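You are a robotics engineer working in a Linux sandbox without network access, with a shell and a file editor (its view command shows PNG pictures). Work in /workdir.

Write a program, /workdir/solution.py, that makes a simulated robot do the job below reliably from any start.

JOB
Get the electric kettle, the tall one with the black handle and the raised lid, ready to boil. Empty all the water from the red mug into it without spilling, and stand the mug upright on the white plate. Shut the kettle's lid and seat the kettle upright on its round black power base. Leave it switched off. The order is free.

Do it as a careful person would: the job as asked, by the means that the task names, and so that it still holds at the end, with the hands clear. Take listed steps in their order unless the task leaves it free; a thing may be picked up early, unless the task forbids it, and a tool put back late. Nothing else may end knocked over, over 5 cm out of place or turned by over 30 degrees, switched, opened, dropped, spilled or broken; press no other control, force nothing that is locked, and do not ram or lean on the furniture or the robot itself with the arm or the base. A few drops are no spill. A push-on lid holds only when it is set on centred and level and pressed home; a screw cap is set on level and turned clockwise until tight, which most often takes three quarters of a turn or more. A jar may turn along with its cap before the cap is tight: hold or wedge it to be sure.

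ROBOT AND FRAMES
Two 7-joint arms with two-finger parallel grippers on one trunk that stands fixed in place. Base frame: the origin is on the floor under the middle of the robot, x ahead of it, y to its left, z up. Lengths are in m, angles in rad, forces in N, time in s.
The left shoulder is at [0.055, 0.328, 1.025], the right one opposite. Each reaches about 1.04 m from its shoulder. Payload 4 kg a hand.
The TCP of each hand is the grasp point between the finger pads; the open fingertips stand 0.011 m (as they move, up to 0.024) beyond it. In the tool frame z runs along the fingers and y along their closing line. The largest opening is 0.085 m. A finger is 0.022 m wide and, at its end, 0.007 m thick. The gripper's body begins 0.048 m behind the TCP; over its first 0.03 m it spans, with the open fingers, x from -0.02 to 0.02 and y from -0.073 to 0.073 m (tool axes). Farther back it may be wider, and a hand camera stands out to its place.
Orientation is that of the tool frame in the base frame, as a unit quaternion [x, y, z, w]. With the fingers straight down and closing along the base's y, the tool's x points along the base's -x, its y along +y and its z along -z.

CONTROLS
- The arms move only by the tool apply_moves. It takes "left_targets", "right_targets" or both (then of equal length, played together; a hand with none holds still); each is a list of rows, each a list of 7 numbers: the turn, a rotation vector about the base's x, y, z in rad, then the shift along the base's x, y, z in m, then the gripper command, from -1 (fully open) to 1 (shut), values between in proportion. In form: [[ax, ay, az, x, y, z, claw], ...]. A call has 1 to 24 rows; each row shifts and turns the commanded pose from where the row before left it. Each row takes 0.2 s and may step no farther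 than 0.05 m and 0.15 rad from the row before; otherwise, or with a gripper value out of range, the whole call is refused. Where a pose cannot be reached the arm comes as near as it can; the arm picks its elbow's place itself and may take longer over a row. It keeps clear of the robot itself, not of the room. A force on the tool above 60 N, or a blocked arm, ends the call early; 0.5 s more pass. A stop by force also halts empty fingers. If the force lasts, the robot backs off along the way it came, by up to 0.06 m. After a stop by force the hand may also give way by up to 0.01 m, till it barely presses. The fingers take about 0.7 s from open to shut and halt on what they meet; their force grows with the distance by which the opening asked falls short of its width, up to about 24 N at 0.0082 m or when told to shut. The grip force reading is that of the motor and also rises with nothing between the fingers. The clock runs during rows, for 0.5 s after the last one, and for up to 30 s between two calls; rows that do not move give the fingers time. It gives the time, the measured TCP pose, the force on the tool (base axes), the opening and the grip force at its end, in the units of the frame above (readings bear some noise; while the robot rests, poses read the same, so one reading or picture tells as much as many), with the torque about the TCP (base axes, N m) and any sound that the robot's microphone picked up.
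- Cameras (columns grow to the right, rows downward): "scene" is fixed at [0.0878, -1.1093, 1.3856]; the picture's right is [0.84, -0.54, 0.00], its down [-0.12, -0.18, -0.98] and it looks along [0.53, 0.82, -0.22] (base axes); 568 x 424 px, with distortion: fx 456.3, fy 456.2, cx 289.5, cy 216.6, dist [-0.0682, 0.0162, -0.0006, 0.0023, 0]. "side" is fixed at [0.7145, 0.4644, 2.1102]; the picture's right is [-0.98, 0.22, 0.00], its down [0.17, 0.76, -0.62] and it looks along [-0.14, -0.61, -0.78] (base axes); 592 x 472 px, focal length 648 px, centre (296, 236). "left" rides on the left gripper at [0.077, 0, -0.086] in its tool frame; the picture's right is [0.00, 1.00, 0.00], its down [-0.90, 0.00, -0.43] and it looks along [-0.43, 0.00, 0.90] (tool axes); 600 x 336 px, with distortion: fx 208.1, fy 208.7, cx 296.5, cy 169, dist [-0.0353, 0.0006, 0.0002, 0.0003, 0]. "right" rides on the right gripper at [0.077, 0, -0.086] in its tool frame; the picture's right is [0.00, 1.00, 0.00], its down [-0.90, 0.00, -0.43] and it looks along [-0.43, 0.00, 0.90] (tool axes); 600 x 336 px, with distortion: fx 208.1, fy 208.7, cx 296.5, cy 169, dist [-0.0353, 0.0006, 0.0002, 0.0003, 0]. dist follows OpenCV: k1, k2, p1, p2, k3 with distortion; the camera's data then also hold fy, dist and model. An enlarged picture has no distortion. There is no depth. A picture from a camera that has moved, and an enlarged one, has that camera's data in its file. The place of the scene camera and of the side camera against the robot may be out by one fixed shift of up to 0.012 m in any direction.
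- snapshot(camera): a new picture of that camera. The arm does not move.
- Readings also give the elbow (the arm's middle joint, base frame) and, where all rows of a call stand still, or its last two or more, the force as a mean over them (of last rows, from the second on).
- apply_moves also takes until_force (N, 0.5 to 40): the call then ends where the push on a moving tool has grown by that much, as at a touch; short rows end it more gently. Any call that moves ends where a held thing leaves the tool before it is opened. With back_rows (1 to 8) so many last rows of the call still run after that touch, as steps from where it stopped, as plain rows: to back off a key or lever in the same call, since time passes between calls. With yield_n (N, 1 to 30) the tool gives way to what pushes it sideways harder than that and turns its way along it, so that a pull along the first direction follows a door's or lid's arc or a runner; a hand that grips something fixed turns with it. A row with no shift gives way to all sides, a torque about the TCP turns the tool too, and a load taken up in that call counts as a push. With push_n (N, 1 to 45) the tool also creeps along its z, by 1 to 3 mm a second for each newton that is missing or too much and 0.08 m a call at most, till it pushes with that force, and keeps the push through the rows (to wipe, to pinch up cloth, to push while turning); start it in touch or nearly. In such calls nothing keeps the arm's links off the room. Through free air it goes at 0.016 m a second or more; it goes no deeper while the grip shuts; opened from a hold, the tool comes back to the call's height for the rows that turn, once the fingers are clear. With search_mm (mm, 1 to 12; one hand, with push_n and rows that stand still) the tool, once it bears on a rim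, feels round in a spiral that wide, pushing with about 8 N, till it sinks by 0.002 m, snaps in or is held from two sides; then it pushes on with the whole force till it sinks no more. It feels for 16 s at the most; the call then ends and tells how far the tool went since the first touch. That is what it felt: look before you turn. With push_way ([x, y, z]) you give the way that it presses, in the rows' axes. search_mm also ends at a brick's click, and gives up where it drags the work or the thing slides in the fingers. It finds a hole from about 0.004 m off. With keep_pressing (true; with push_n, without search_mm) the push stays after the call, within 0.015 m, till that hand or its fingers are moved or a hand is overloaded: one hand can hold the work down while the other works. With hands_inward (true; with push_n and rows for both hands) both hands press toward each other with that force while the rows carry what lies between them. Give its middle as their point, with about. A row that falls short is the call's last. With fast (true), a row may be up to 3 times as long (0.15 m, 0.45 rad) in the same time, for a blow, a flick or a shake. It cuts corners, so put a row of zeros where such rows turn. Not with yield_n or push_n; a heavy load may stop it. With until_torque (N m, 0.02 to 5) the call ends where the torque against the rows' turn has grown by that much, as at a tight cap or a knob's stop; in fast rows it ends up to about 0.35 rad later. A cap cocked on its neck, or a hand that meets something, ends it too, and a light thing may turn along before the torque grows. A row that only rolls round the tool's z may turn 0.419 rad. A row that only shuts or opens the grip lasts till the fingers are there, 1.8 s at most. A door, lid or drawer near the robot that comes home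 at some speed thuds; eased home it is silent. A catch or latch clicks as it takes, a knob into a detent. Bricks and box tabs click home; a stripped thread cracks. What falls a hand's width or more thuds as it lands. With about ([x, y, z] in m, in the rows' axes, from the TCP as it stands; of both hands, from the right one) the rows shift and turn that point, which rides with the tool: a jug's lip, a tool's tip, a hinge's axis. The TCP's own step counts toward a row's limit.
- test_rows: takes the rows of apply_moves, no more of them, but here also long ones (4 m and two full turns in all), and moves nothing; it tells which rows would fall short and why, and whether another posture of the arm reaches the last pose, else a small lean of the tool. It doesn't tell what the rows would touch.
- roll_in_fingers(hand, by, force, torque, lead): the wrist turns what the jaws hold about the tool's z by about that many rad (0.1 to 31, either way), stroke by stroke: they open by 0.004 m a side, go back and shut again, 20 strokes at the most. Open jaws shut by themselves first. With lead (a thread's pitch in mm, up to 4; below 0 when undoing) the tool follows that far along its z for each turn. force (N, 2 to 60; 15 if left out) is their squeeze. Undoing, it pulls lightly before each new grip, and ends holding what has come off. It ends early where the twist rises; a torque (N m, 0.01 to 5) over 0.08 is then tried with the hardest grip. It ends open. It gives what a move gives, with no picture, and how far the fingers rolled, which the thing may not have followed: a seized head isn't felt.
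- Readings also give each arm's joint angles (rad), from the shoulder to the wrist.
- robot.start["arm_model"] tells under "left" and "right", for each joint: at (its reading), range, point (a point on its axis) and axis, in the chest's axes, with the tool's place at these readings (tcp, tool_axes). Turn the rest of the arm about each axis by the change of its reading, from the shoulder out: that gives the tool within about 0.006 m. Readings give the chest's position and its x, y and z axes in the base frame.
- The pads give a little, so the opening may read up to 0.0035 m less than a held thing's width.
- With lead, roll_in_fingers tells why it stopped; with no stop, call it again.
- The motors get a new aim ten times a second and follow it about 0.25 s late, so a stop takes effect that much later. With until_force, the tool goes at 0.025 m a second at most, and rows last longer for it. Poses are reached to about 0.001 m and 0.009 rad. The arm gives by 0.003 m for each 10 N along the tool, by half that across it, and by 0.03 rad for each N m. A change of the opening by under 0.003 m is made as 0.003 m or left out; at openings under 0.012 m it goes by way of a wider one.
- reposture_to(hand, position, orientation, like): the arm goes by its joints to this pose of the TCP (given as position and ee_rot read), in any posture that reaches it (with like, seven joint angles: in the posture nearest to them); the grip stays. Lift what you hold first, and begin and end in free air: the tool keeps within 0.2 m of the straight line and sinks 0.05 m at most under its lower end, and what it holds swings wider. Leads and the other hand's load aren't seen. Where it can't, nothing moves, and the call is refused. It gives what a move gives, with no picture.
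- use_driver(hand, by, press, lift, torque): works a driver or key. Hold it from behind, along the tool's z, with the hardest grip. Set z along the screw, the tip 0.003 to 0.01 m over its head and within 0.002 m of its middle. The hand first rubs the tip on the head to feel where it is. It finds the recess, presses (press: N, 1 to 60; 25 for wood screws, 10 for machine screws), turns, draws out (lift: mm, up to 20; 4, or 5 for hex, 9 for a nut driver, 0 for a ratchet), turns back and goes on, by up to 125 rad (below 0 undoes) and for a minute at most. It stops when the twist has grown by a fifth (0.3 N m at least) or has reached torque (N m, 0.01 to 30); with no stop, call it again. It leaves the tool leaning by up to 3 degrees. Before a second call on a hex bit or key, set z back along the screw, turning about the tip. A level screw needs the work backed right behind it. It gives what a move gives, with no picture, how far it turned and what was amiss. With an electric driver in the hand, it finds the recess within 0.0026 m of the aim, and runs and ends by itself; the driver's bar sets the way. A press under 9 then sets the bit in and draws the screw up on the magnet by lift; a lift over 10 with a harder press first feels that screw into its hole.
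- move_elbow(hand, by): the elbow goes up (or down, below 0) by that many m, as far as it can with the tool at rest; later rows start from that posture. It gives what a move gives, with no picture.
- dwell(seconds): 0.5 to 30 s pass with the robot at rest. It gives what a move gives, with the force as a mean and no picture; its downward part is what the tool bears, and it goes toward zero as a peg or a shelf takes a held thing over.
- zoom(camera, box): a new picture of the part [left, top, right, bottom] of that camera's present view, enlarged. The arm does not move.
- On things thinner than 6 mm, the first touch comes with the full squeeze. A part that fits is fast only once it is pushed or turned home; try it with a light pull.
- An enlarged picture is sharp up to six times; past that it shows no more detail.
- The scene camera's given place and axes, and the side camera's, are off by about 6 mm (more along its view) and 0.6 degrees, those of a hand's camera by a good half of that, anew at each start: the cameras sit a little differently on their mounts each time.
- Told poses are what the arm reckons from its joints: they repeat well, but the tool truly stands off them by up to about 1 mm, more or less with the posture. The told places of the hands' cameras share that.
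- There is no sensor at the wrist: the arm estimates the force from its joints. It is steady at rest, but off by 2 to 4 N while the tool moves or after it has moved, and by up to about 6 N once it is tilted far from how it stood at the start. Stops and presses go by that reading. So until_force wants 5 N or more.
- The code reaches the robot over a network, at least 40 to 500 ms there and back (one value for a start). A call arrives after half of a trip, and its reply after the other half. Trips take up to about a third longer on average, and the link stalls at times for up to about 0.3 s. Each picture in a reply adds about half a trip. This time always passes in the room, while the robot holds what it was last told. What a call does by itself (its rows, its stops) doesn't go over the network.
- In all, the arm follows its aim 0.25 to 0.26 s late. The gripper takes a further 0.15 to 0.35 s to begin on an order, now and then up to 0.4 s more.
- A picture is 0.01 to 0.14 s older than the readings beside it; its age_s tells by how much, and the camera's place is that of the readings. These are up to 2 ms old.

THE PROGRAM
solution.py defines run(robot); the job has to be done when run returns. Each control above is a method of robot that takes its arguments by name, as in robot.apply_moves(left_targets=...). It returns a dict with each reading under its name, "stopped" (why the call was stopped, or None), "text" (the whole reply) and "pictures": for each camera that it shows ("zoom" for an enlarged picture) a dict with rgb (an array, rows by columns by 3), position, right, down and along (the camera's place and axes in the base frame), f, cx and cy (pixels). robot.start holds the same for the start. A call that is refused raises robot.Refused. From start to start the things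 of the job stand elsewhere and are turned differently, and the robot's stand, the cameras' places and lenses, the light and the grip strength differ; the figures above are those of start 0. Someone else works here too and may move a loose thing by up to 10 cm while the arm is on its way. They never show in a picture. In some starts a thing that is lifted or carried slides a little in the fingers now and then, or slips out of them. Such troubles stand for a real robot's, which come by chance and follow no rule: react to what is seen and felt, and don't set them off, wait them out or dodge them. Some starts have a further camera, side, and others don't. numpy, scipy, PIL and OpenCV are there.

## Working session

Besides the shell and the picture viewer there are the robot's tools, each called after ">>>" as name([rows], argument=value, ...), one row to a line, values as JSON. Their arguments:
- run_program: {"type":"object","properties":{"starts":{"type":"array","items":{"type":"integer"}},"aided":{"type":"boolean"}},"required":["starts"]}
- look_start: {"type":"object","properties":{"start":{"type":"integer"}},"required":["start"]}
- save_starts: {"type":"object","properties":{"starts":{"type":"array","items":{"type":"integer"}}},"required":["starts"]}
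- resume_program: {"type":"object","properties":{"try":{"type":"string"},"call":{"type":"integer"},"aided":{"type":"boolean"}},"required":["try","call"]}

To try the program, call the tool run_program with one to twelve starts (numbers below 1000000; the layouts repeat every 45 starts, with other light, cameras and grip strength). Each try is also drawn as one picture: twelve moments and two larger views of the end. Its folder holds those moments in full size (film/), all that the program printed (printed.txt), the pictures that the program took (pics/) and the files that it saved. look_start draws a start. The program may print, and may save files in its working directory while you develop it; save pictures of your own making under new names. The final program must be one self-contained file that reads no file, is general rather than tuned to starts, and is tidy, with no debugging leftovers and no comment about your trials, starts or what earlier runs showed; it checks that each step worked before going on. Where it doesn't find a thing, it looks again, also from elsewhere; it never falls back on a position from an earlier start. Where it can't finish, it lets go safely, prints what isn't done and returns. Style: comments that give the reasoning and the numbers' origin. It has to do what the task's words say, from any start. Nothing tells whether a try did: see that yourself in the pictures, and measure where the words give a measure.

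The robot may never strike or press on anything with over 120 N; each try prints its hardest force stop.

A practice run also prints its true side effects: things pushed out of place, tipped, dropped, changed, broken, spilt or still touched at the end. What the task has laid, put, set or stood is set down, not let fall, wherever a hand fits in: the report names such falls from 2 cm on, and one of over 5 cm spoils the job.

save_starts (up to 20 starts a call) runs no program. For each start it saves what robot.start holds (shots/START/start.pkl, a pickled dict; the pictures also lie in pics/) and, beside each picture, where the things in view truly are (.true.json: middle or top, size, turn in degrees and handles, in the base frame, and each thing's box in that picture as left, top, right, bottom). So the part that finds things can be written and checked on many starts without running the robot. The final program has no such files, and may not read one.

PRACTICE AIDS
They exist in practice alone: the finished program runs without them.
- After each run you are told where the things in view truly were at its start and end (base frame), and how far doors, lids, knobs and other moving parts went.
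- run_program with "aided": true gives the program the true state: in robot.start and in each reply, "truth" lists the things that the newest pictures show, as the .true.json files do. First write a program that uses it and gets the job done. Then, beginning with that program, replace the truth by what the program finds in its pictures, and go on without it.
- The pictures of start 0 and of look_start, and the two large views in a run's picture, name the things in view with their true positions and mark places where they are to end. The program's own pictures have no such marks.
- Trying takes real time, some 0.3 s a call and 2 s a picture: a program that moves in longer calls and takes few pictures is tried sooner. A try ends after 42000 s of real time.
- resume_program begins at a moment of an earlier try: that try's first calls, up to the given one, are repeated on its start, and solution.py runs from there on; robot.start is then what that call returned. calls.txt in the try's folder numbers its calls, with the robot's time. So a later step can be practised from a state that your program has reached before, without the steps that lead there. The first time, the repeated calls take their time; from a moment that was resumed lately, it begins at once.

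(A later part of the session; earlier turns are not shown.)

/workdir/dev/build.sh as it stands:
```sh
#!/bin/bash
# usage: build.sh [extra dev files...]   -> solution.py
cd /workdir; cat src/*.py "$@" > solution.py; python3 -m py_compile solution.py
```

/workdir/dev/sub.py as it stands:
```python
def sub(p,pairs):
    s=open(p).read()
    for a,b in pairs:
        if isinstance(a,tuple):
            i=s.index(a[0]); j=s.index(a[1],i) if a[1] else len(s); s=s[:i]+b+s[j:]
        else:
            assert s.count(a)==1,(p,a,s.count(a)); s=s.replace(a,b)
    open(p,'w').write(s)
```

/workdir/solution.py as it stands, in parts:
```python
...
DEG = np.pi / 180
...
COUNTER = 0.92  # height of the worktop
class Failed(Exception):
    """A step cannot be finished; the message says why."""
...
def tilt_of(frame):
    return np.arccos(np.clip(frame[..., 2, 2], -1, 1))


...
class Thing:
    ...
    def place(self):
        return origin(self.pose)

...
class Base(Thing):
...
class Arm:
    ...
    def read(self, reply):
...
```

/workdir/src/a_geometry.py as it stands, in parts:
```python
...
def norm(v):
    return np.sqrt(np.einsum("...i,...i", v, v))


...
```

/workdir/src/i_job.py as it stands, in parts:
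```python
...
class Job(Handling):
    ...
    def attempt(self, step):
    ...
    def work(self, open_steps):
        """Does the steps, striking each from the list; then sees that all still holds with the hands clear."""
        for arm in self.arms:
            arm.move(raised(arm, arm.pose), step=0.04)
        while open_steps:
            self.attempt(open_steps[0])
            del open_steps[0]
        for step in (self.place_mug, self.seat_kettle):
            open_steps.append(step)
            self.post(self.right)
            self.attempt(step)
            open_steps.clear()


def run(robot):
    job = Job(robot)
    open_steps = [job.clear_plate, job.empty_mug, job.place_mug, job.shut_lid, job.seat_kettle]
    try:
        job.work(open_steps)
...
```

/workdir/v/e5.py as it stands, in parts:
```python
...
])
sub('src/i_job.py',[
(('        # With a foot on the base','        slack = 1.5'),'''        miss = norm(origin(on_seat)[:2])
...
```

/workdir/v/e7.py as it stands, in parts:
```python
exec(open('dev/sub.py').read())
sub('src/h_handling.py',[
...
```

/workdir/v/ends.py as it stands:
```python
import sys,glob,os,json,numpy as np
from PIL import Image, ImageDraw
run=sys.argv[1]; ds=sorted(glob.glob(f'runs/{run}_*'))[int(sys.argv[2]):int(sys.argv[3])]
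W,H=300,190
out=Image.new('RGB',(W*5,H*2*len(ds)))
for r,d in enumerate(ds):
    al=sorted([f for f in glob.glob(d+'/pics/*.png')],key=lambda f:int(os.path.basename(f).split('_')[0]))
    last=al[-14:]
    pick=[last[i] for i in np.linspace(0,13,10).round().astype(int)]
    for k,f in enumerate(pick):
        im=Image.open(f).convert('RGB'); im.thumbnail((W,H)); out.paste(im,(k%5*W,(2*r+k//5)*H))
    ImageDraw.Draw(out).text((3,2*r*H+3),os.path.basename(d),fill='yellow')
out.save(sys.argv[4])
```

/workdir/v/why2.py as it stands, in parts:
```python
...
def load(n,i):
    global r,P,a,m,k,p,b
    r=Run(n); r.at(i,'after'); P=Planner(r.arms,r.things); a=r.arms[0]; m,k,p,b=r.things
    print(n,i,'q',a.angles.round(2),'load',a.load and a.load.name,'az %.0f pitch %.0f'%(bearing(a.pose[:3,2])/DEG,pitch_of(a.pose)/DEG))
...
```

View /workdir/v/a.png

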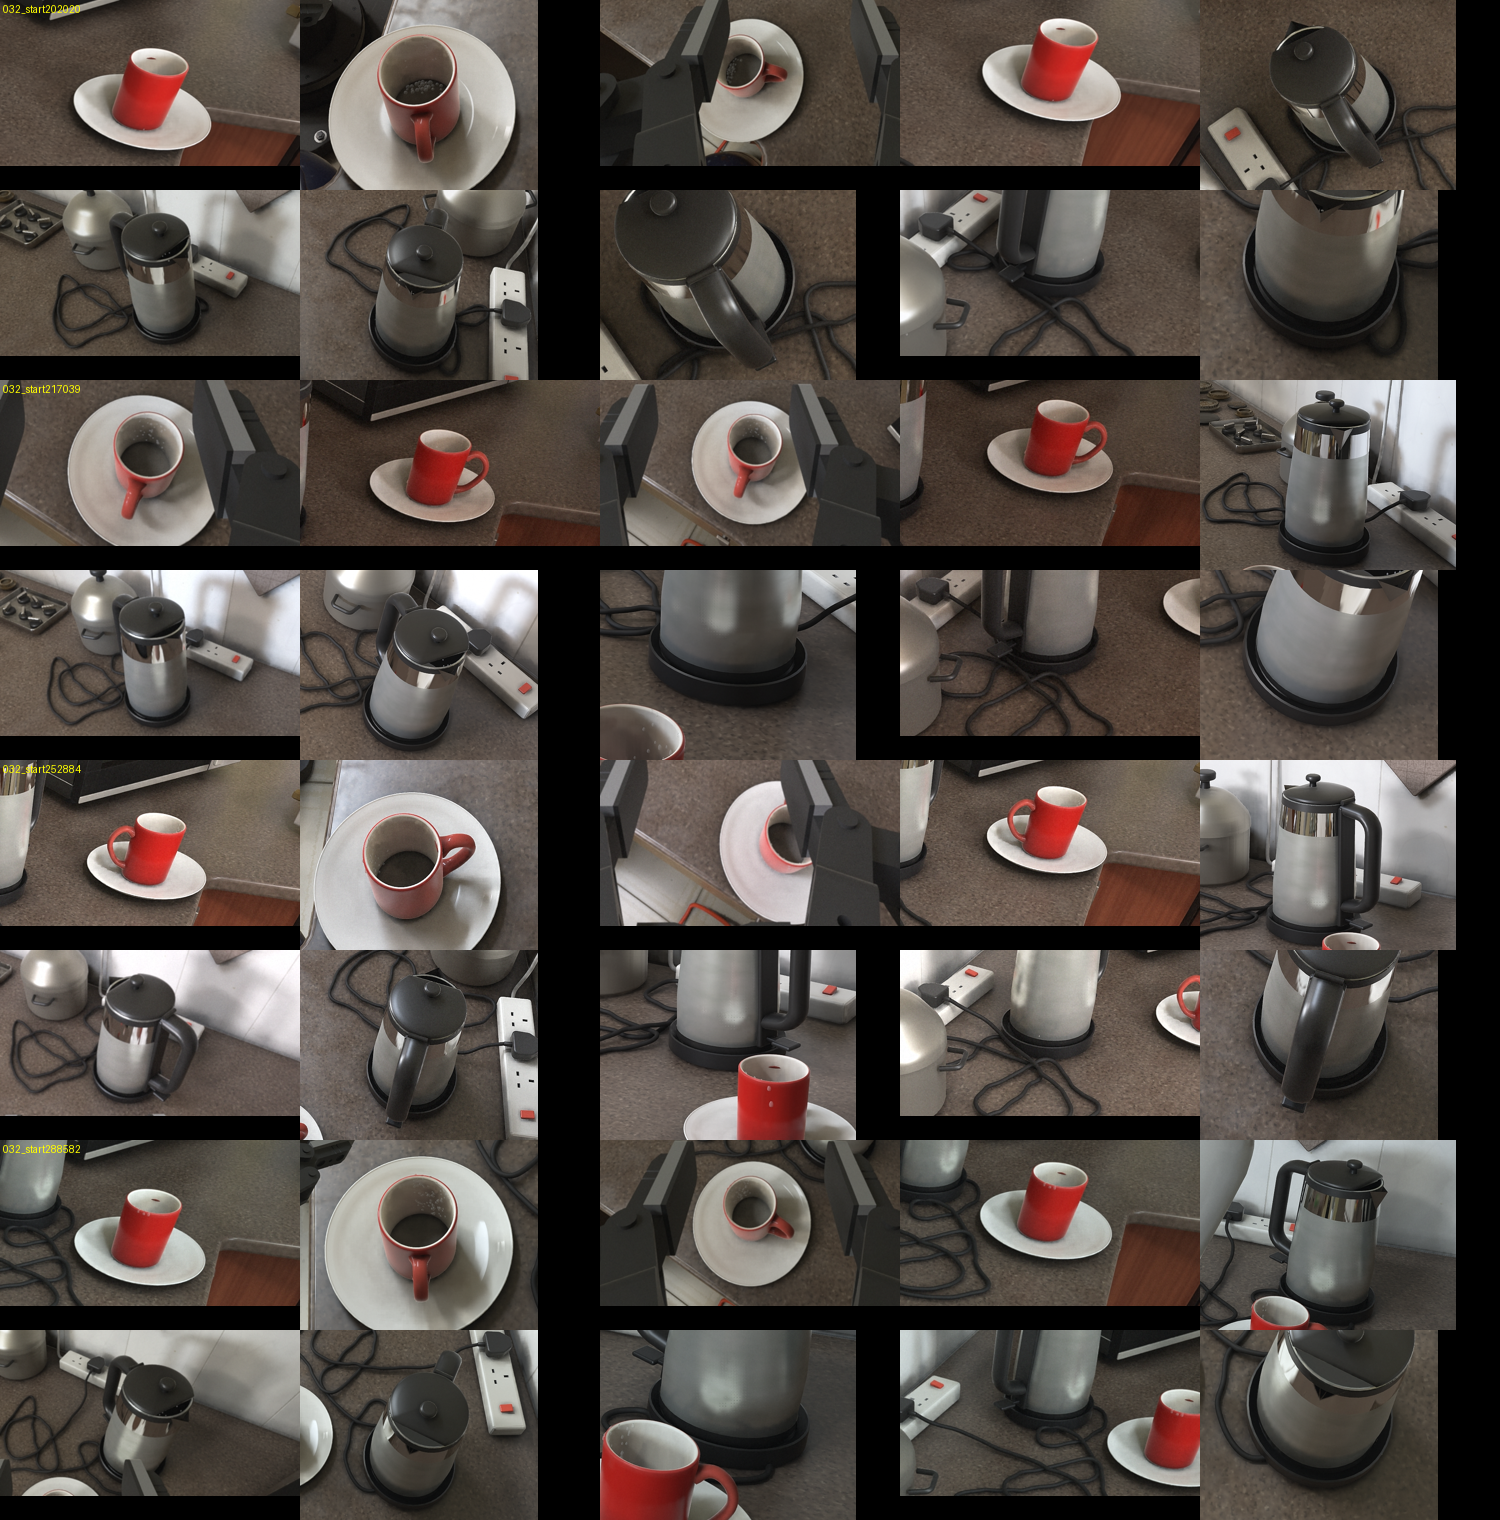

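View /workdir/v/b.png

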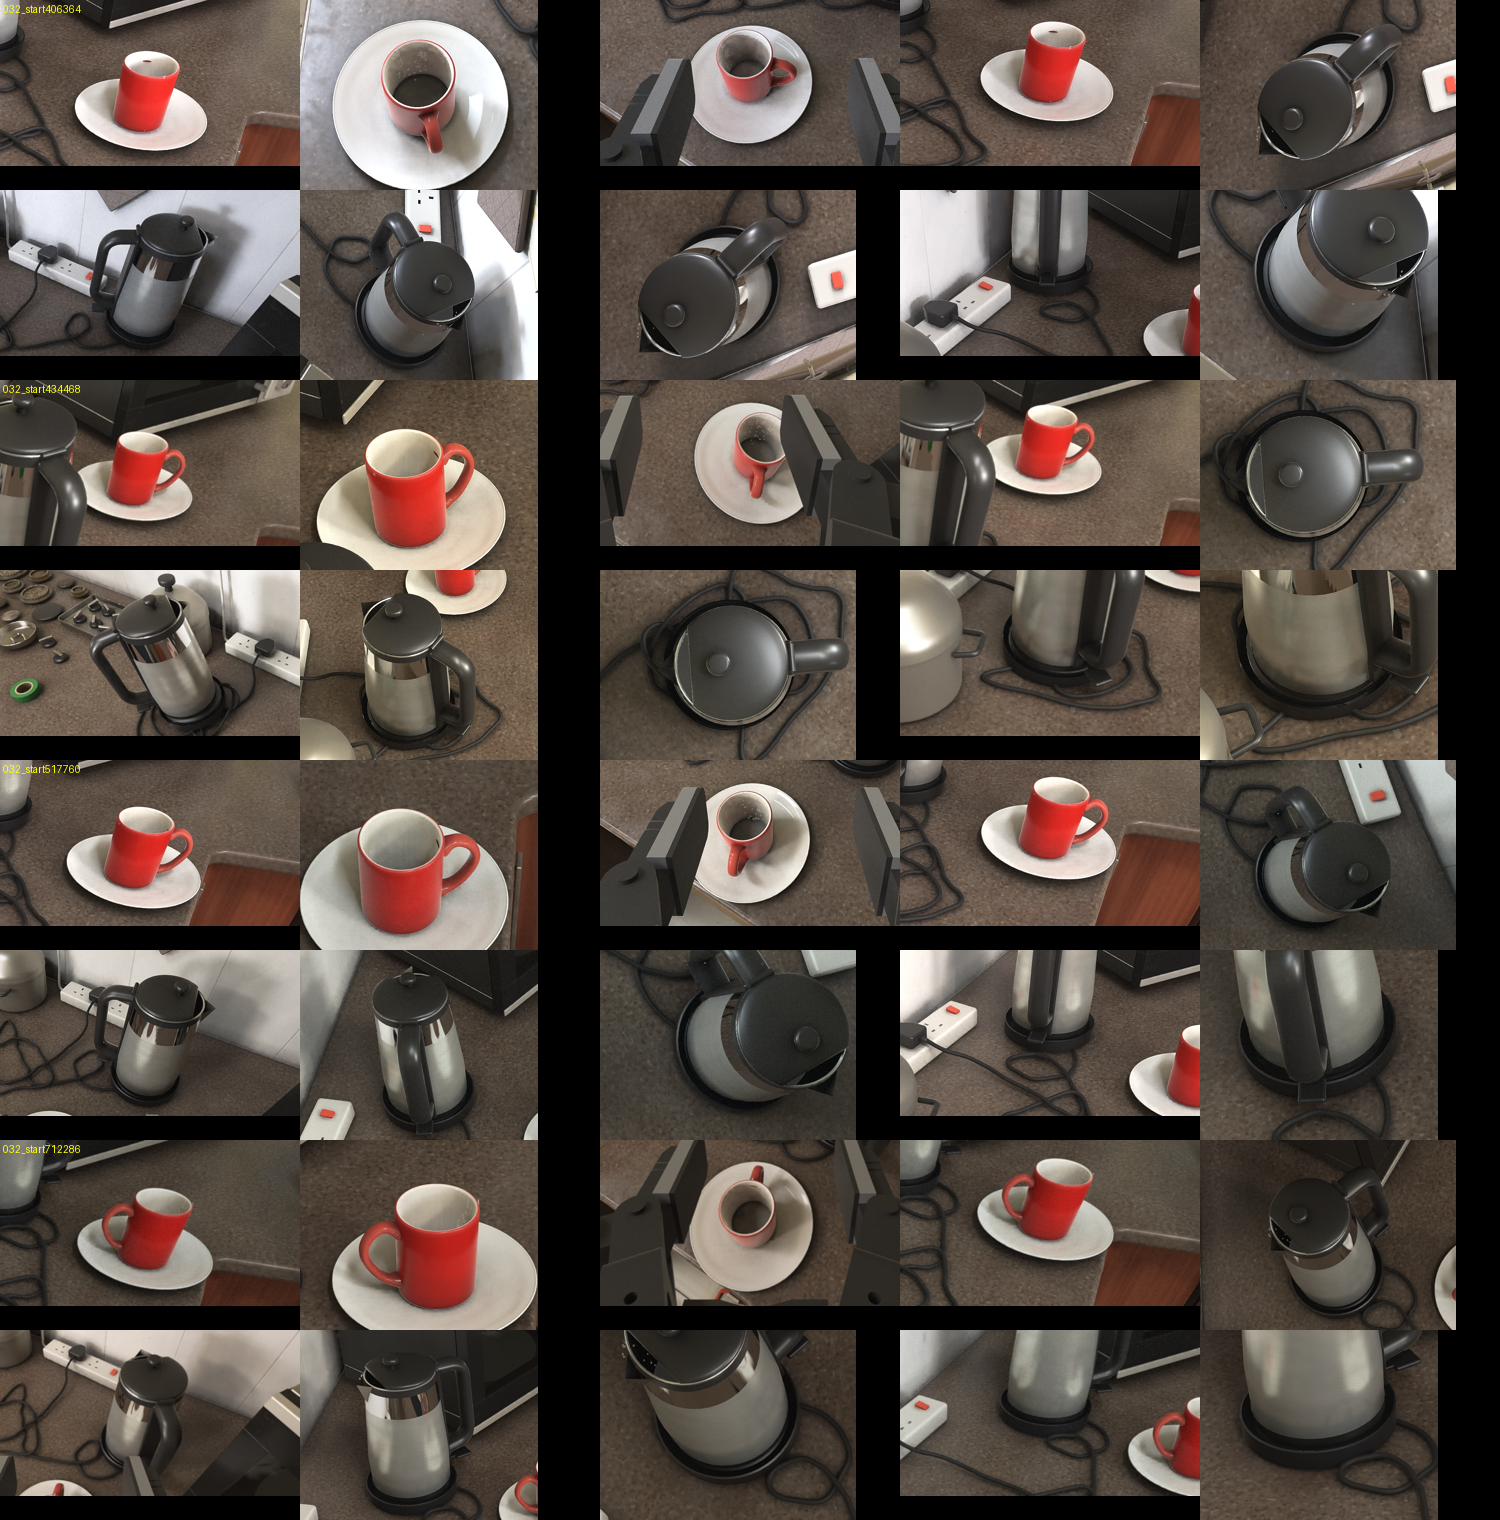

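View /workdir/v/c.png

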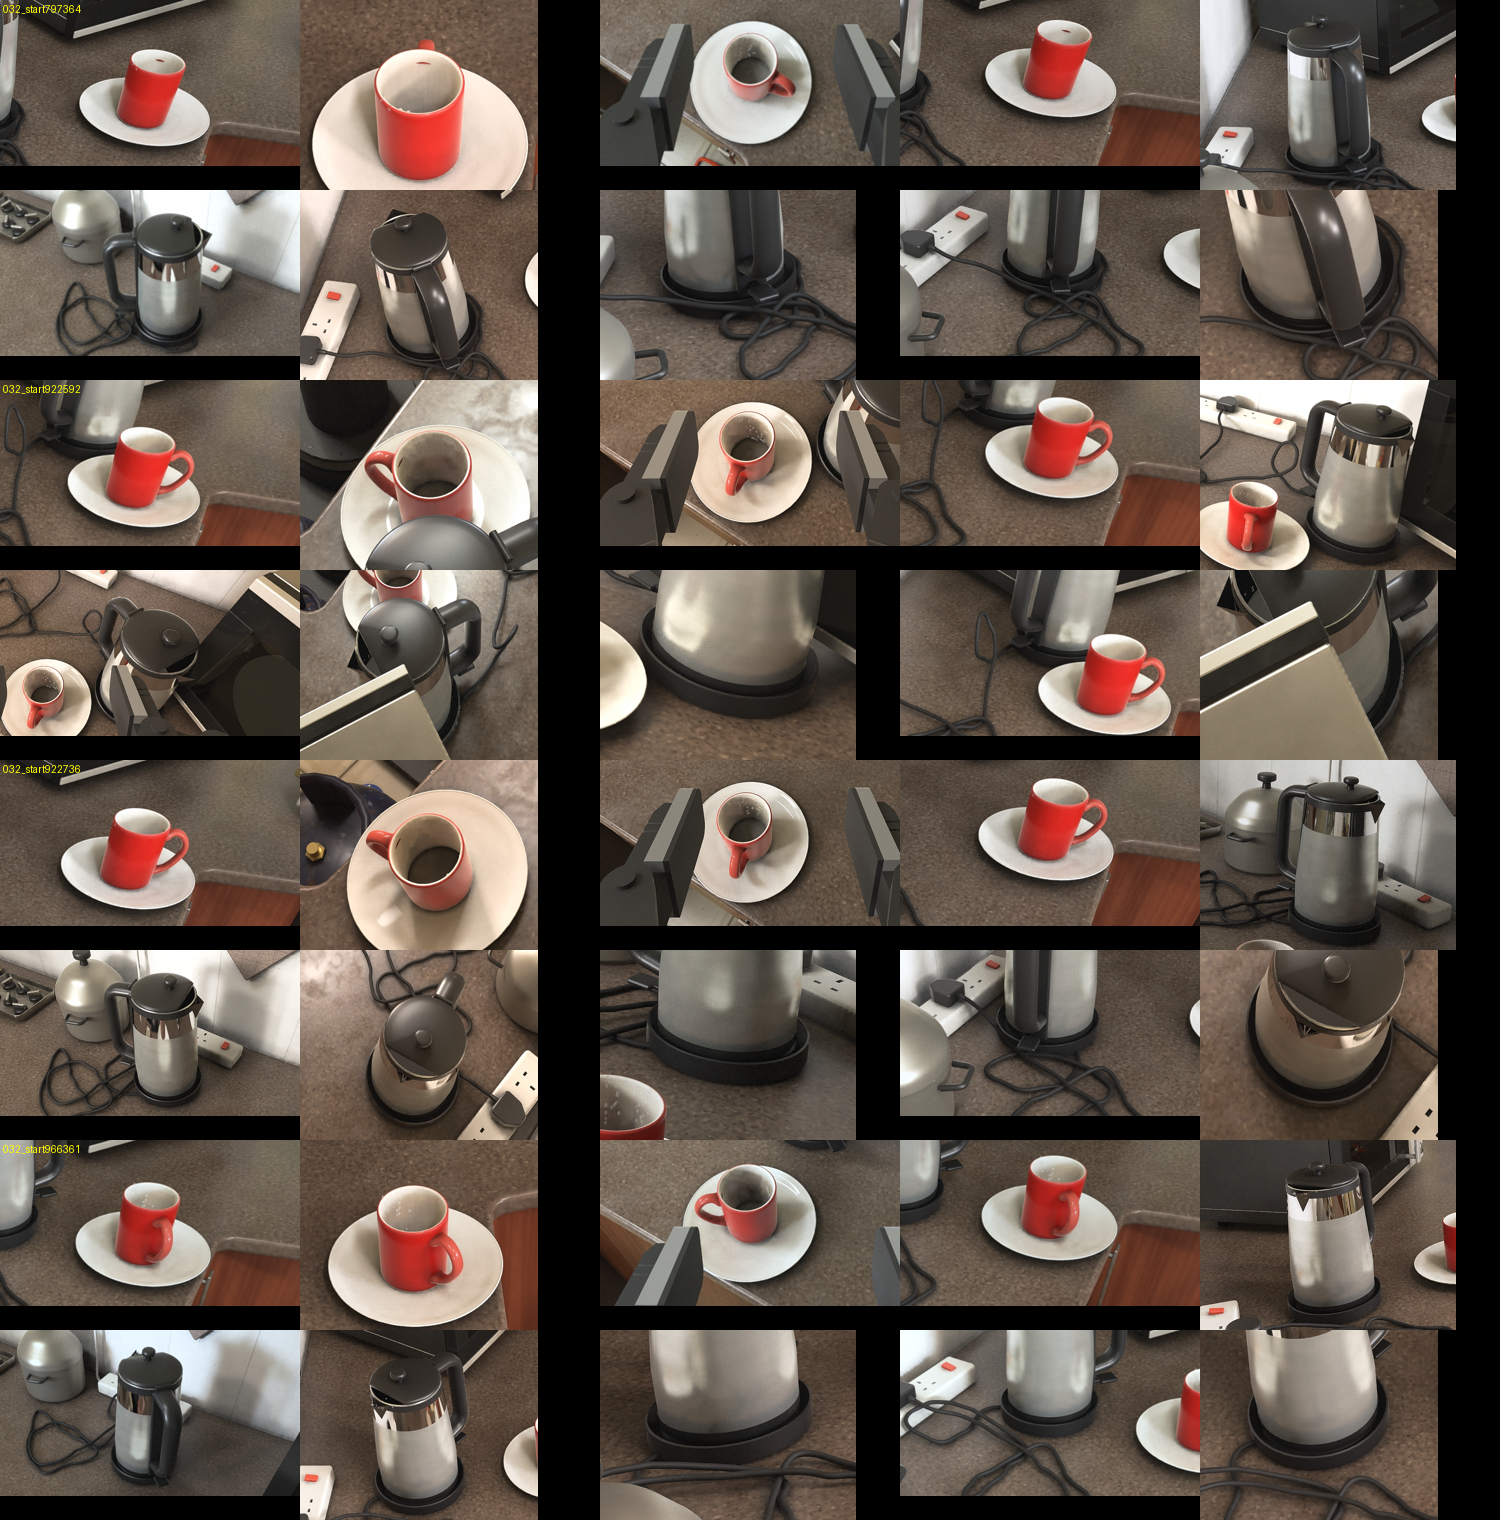

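```bash
cd /workdir && python - <<'E'
import glob,os,numpy as np
from PIL import Image
def last(d):
    return sorted(glob.glob(f'runs/{d}/pics/*.png'),key=lambda f:int(os.path.basename(f).split('_')[0]))
a=last('032_start202020'); b=last('032_start288582'); c=last('032_start434468')
fs=[a[-13],a[10],b[-13],c[-7],c[-2],c[-1]]
out=Image.new('RGB',(1800,944))
for k,f in enumerate(fs): out.paste(Image.open(f).convert('RGB'),(k%3*600,k//3*472))
out.save('v/a.png')
E
```

```text
(no output)
```

View /workdir/v/a.png

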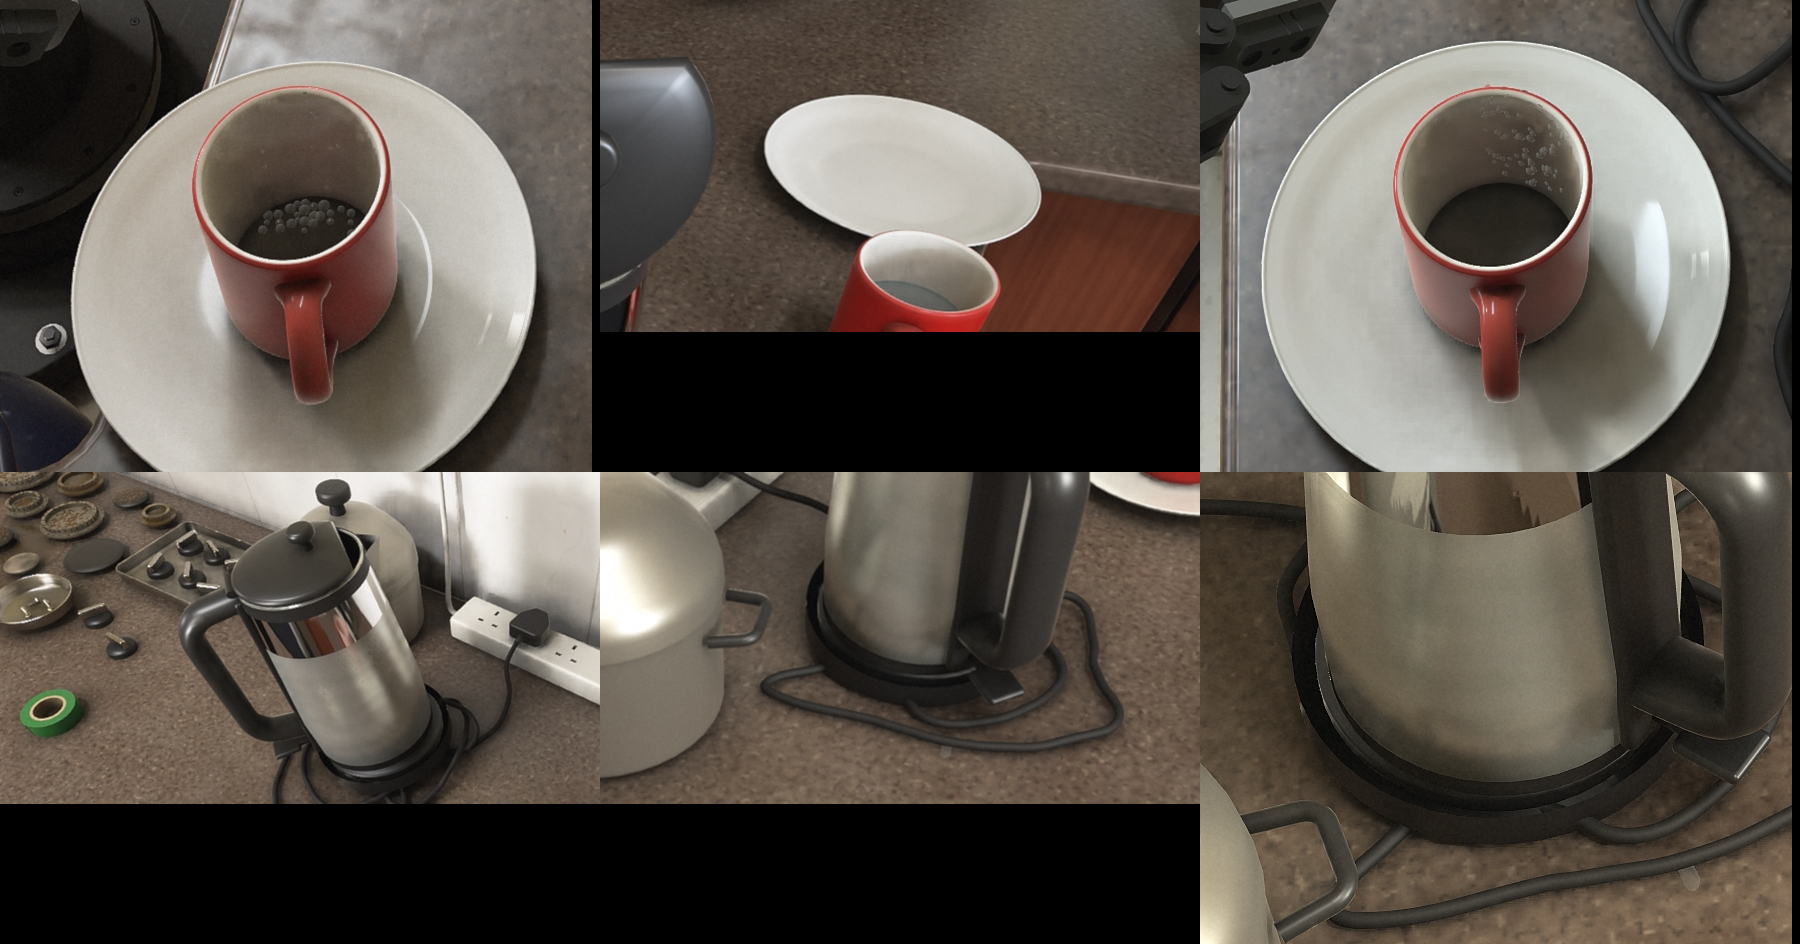

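```bash
cd /workdir && cat > v/fin.py <<'E'
import pickle,glob,os,numpy as np
rows=[]
for d in sorted(glob.glob('runs/02[4-9]*')+glob.glob('runs/03[01]*')):
    if not os.path.exists(d+'/log.pkl'): continue
    L=pickle.load(open(d+'/log.pkl','rb'))[0]; st=L[-1]['after']['things']; K,B=st['kettle'],st['power base']
    if np.linalg.norm((K-B)[:2,3])<0.02:
        rows.append((round((K[2,3]-0.92)*1000,1),round(float(np.degrees(np.arccos(min(K[2,2],1)))),1),os.path.basename(d),L[-1]['T']['kettle base']['tilt']))
rows.sort(reverse=True)
for r in rows[:16]: print(r)
print(len(rows),rows[-1])
E
python v/fin.py
```

```text
(np.float64(30.1), 5.9, '025_start7', 174)
(np.float64(28.7), 1.8, '026_start23', 180)
(np.float64(22.0), 5.6, '026_start1', 6)
(np.float64(21.2), 4.7, '025_start39', 5)
(np.float64(21.0), 4.5, '030_start15', 5)
(np.float64(20.8), 4.2, '026_start39', 4)
(np.float64(20.7), 4.2, '031_start15', 4)
(np.float64(20.3), 4.2, '024_start1', 4)
(np.float64(20.1), 3.8, '026_start15', 4)
(np.float64(18.1), 2.4, '026_start18', 2)
(np.float64(17.3), 0.1, '026_start44', 0)
(np.float64(17.2), 0.2, '028_start1423', 0)
(np.float64(17.1), 0.2, '028_start1127', 0)
(np.float64(16.6), 0.2, '031_start36', 0)
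(np.float64(16.6), 0.2, '026_start42', 0)
(np.float64(16.6), 0.2, '026_start30', 0)
77 (np.float64(14.9), 0.3, '027_start842', 0)
```

```bash
cd /workdir && python - <<'E'
exec(open('dev/sub.py').read())
sub('src/i_job.py',[
('''            self.attempt(step)
            open_steps.clear()
''','''            self.attempt(step)
            open_steps.clear()
        # A kettle whose foot is above the height of the base's rim does not sit in a dish that lies the right way up.
        # Turning the base over is not part of the job, so that is only reported.
        if self.kettle.place[2] > COUNTER + Base.HEIGHT + 0.003 or tilt_of(self.kettle.pose) > 7 * DEG:
            open_steps.append(self.seat_kettle)
            raise Failed("it stands on the power base, but that lies upside down or far aslant")
''')])
E
dev/build.sh; awk 'length>120' solution.py | wc -l; tail -36 solution.py; cat dev/mk.sh; dev/mk.sh "[0,15,38]" 0 200; python - <<'E'
import random
r=random.SystemRandom()
l=[0,1,3,5,6,7,10,12,13,16,17,18,19,20,22,23,25,27,28,33,40,41,43,44]; r.shuffle(l)
s=[x+45*r.randrange(100,22000) for x in l]; print(l); print(s[:12]); print(s[12:])
E
```

```text
0
            except Retry as trouble:
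                reason = str(trouble)
                self.planner.whim += 0 if isinstance(trouble, Changed) else 0.4
                self.recover()
        raise Failed(reason)

    def work(self, open_steps):
        """Does the steps, striking each from the list; then sees that all still holds with the hands clear."""
        for arm in self.arms:
            arm.move(raised(arm, arm.pose), step=0.04)
        while open_steps:
            self.attempt(open_steps[0])
            del open_steps[0]
        for step in (self.place_mug, self.seat_kettle):
            open_steps.append(step)
            self.post(self.right)
            self.attempt(step)
            open_steps.clear()
        # A kettle whose foot is above the height of the base's rim does not sit in a dish that lies the right way up.
        # Turning the base over is not part of the job, so that is only reported.
        if self.kettle.place[2] > COUNTER + Base.HEIGHT + 0.003 or tilt_of(self.kettle.pose) > 7 * DEG:
            open_steps.append(self.seat_kettle)
            raise Failed("it stands on the power base, but that lies upside down or far aslant")


def run(robot):
    job = Job(robot)
    open_steps = [job.clear_plate, job.empty_mug, job.place_mug, job.shut_lid, job.seat_kettle]
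    try:
        job.work(open_steps)
        print("Done: mug emptied and on the plate, lid shut, kettle on its base.")
    except Exception as reason:  # whatever the cause, a load must not be left in the air
        print(f"Not done: {', '.join(step.__name__.replace('_', ' ') for step in open_steps)} ({reason}).")
        for arm in job.arms:
            if arm.load:
                job.put_back(arm)
#!/bin/bash
cd /workdir; dev/build.sh
(timeout 560 python3 dev/mock.py "$1[::2]" $2 > v/o1.txt 2>&1 & timeout 560 python3 dev/mock.py "$1[1::2]" $2 > v/o2.txt 2>&1; wait); cat v/o1.txt v/o2.txt | cut -c1-${3:-420}
 0 ok  m126 k-170 t387+53 rep6 d0.80 tq0.88 ez1.27 r:ket -170>109 r:mug 126>-49 c2.0 g0.7 g1.1 c0.9 c0.2 c1.8 g0.7  
38 ok  m-174 k-101 t383+42 rep4 d0.66 tq0.82 ez1.35 l:ket -101>170 r:mug -174>-49 c1.8 g1.4 g0.9 c0.6 c0.2 c1.2 g0.2  
15 ok  m89 k123 t339+37 rep4 d0.70 tq0.80 ez1.31 r:mug 89>-50 c2.5 g0.8 g1.7 c0.9 c0.2 c1.4 g0.2  
[25, 33, 27, 7, 43, 5, 40, 19, 6, 23, 13, 20, 18, 22, 44, 0, 17, 28, 16, 12, 1, 3, 10, 41]
[818260, 743613, 577062, 810457, 876958, 70925, 793255, 100279, 385296, 775103, 452128, 676100]
[801828, 916312, 142514, 825300, 428732, 402598, 354256, 92442, 177346, 669783, 249490, 843971]
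```

```bash
cd /workdir && md5sum solution.py && cp solution.py old/solution_run033.py
```

```text
56c5f7d589980d39e9653a1bb24007b7  solution.py
```

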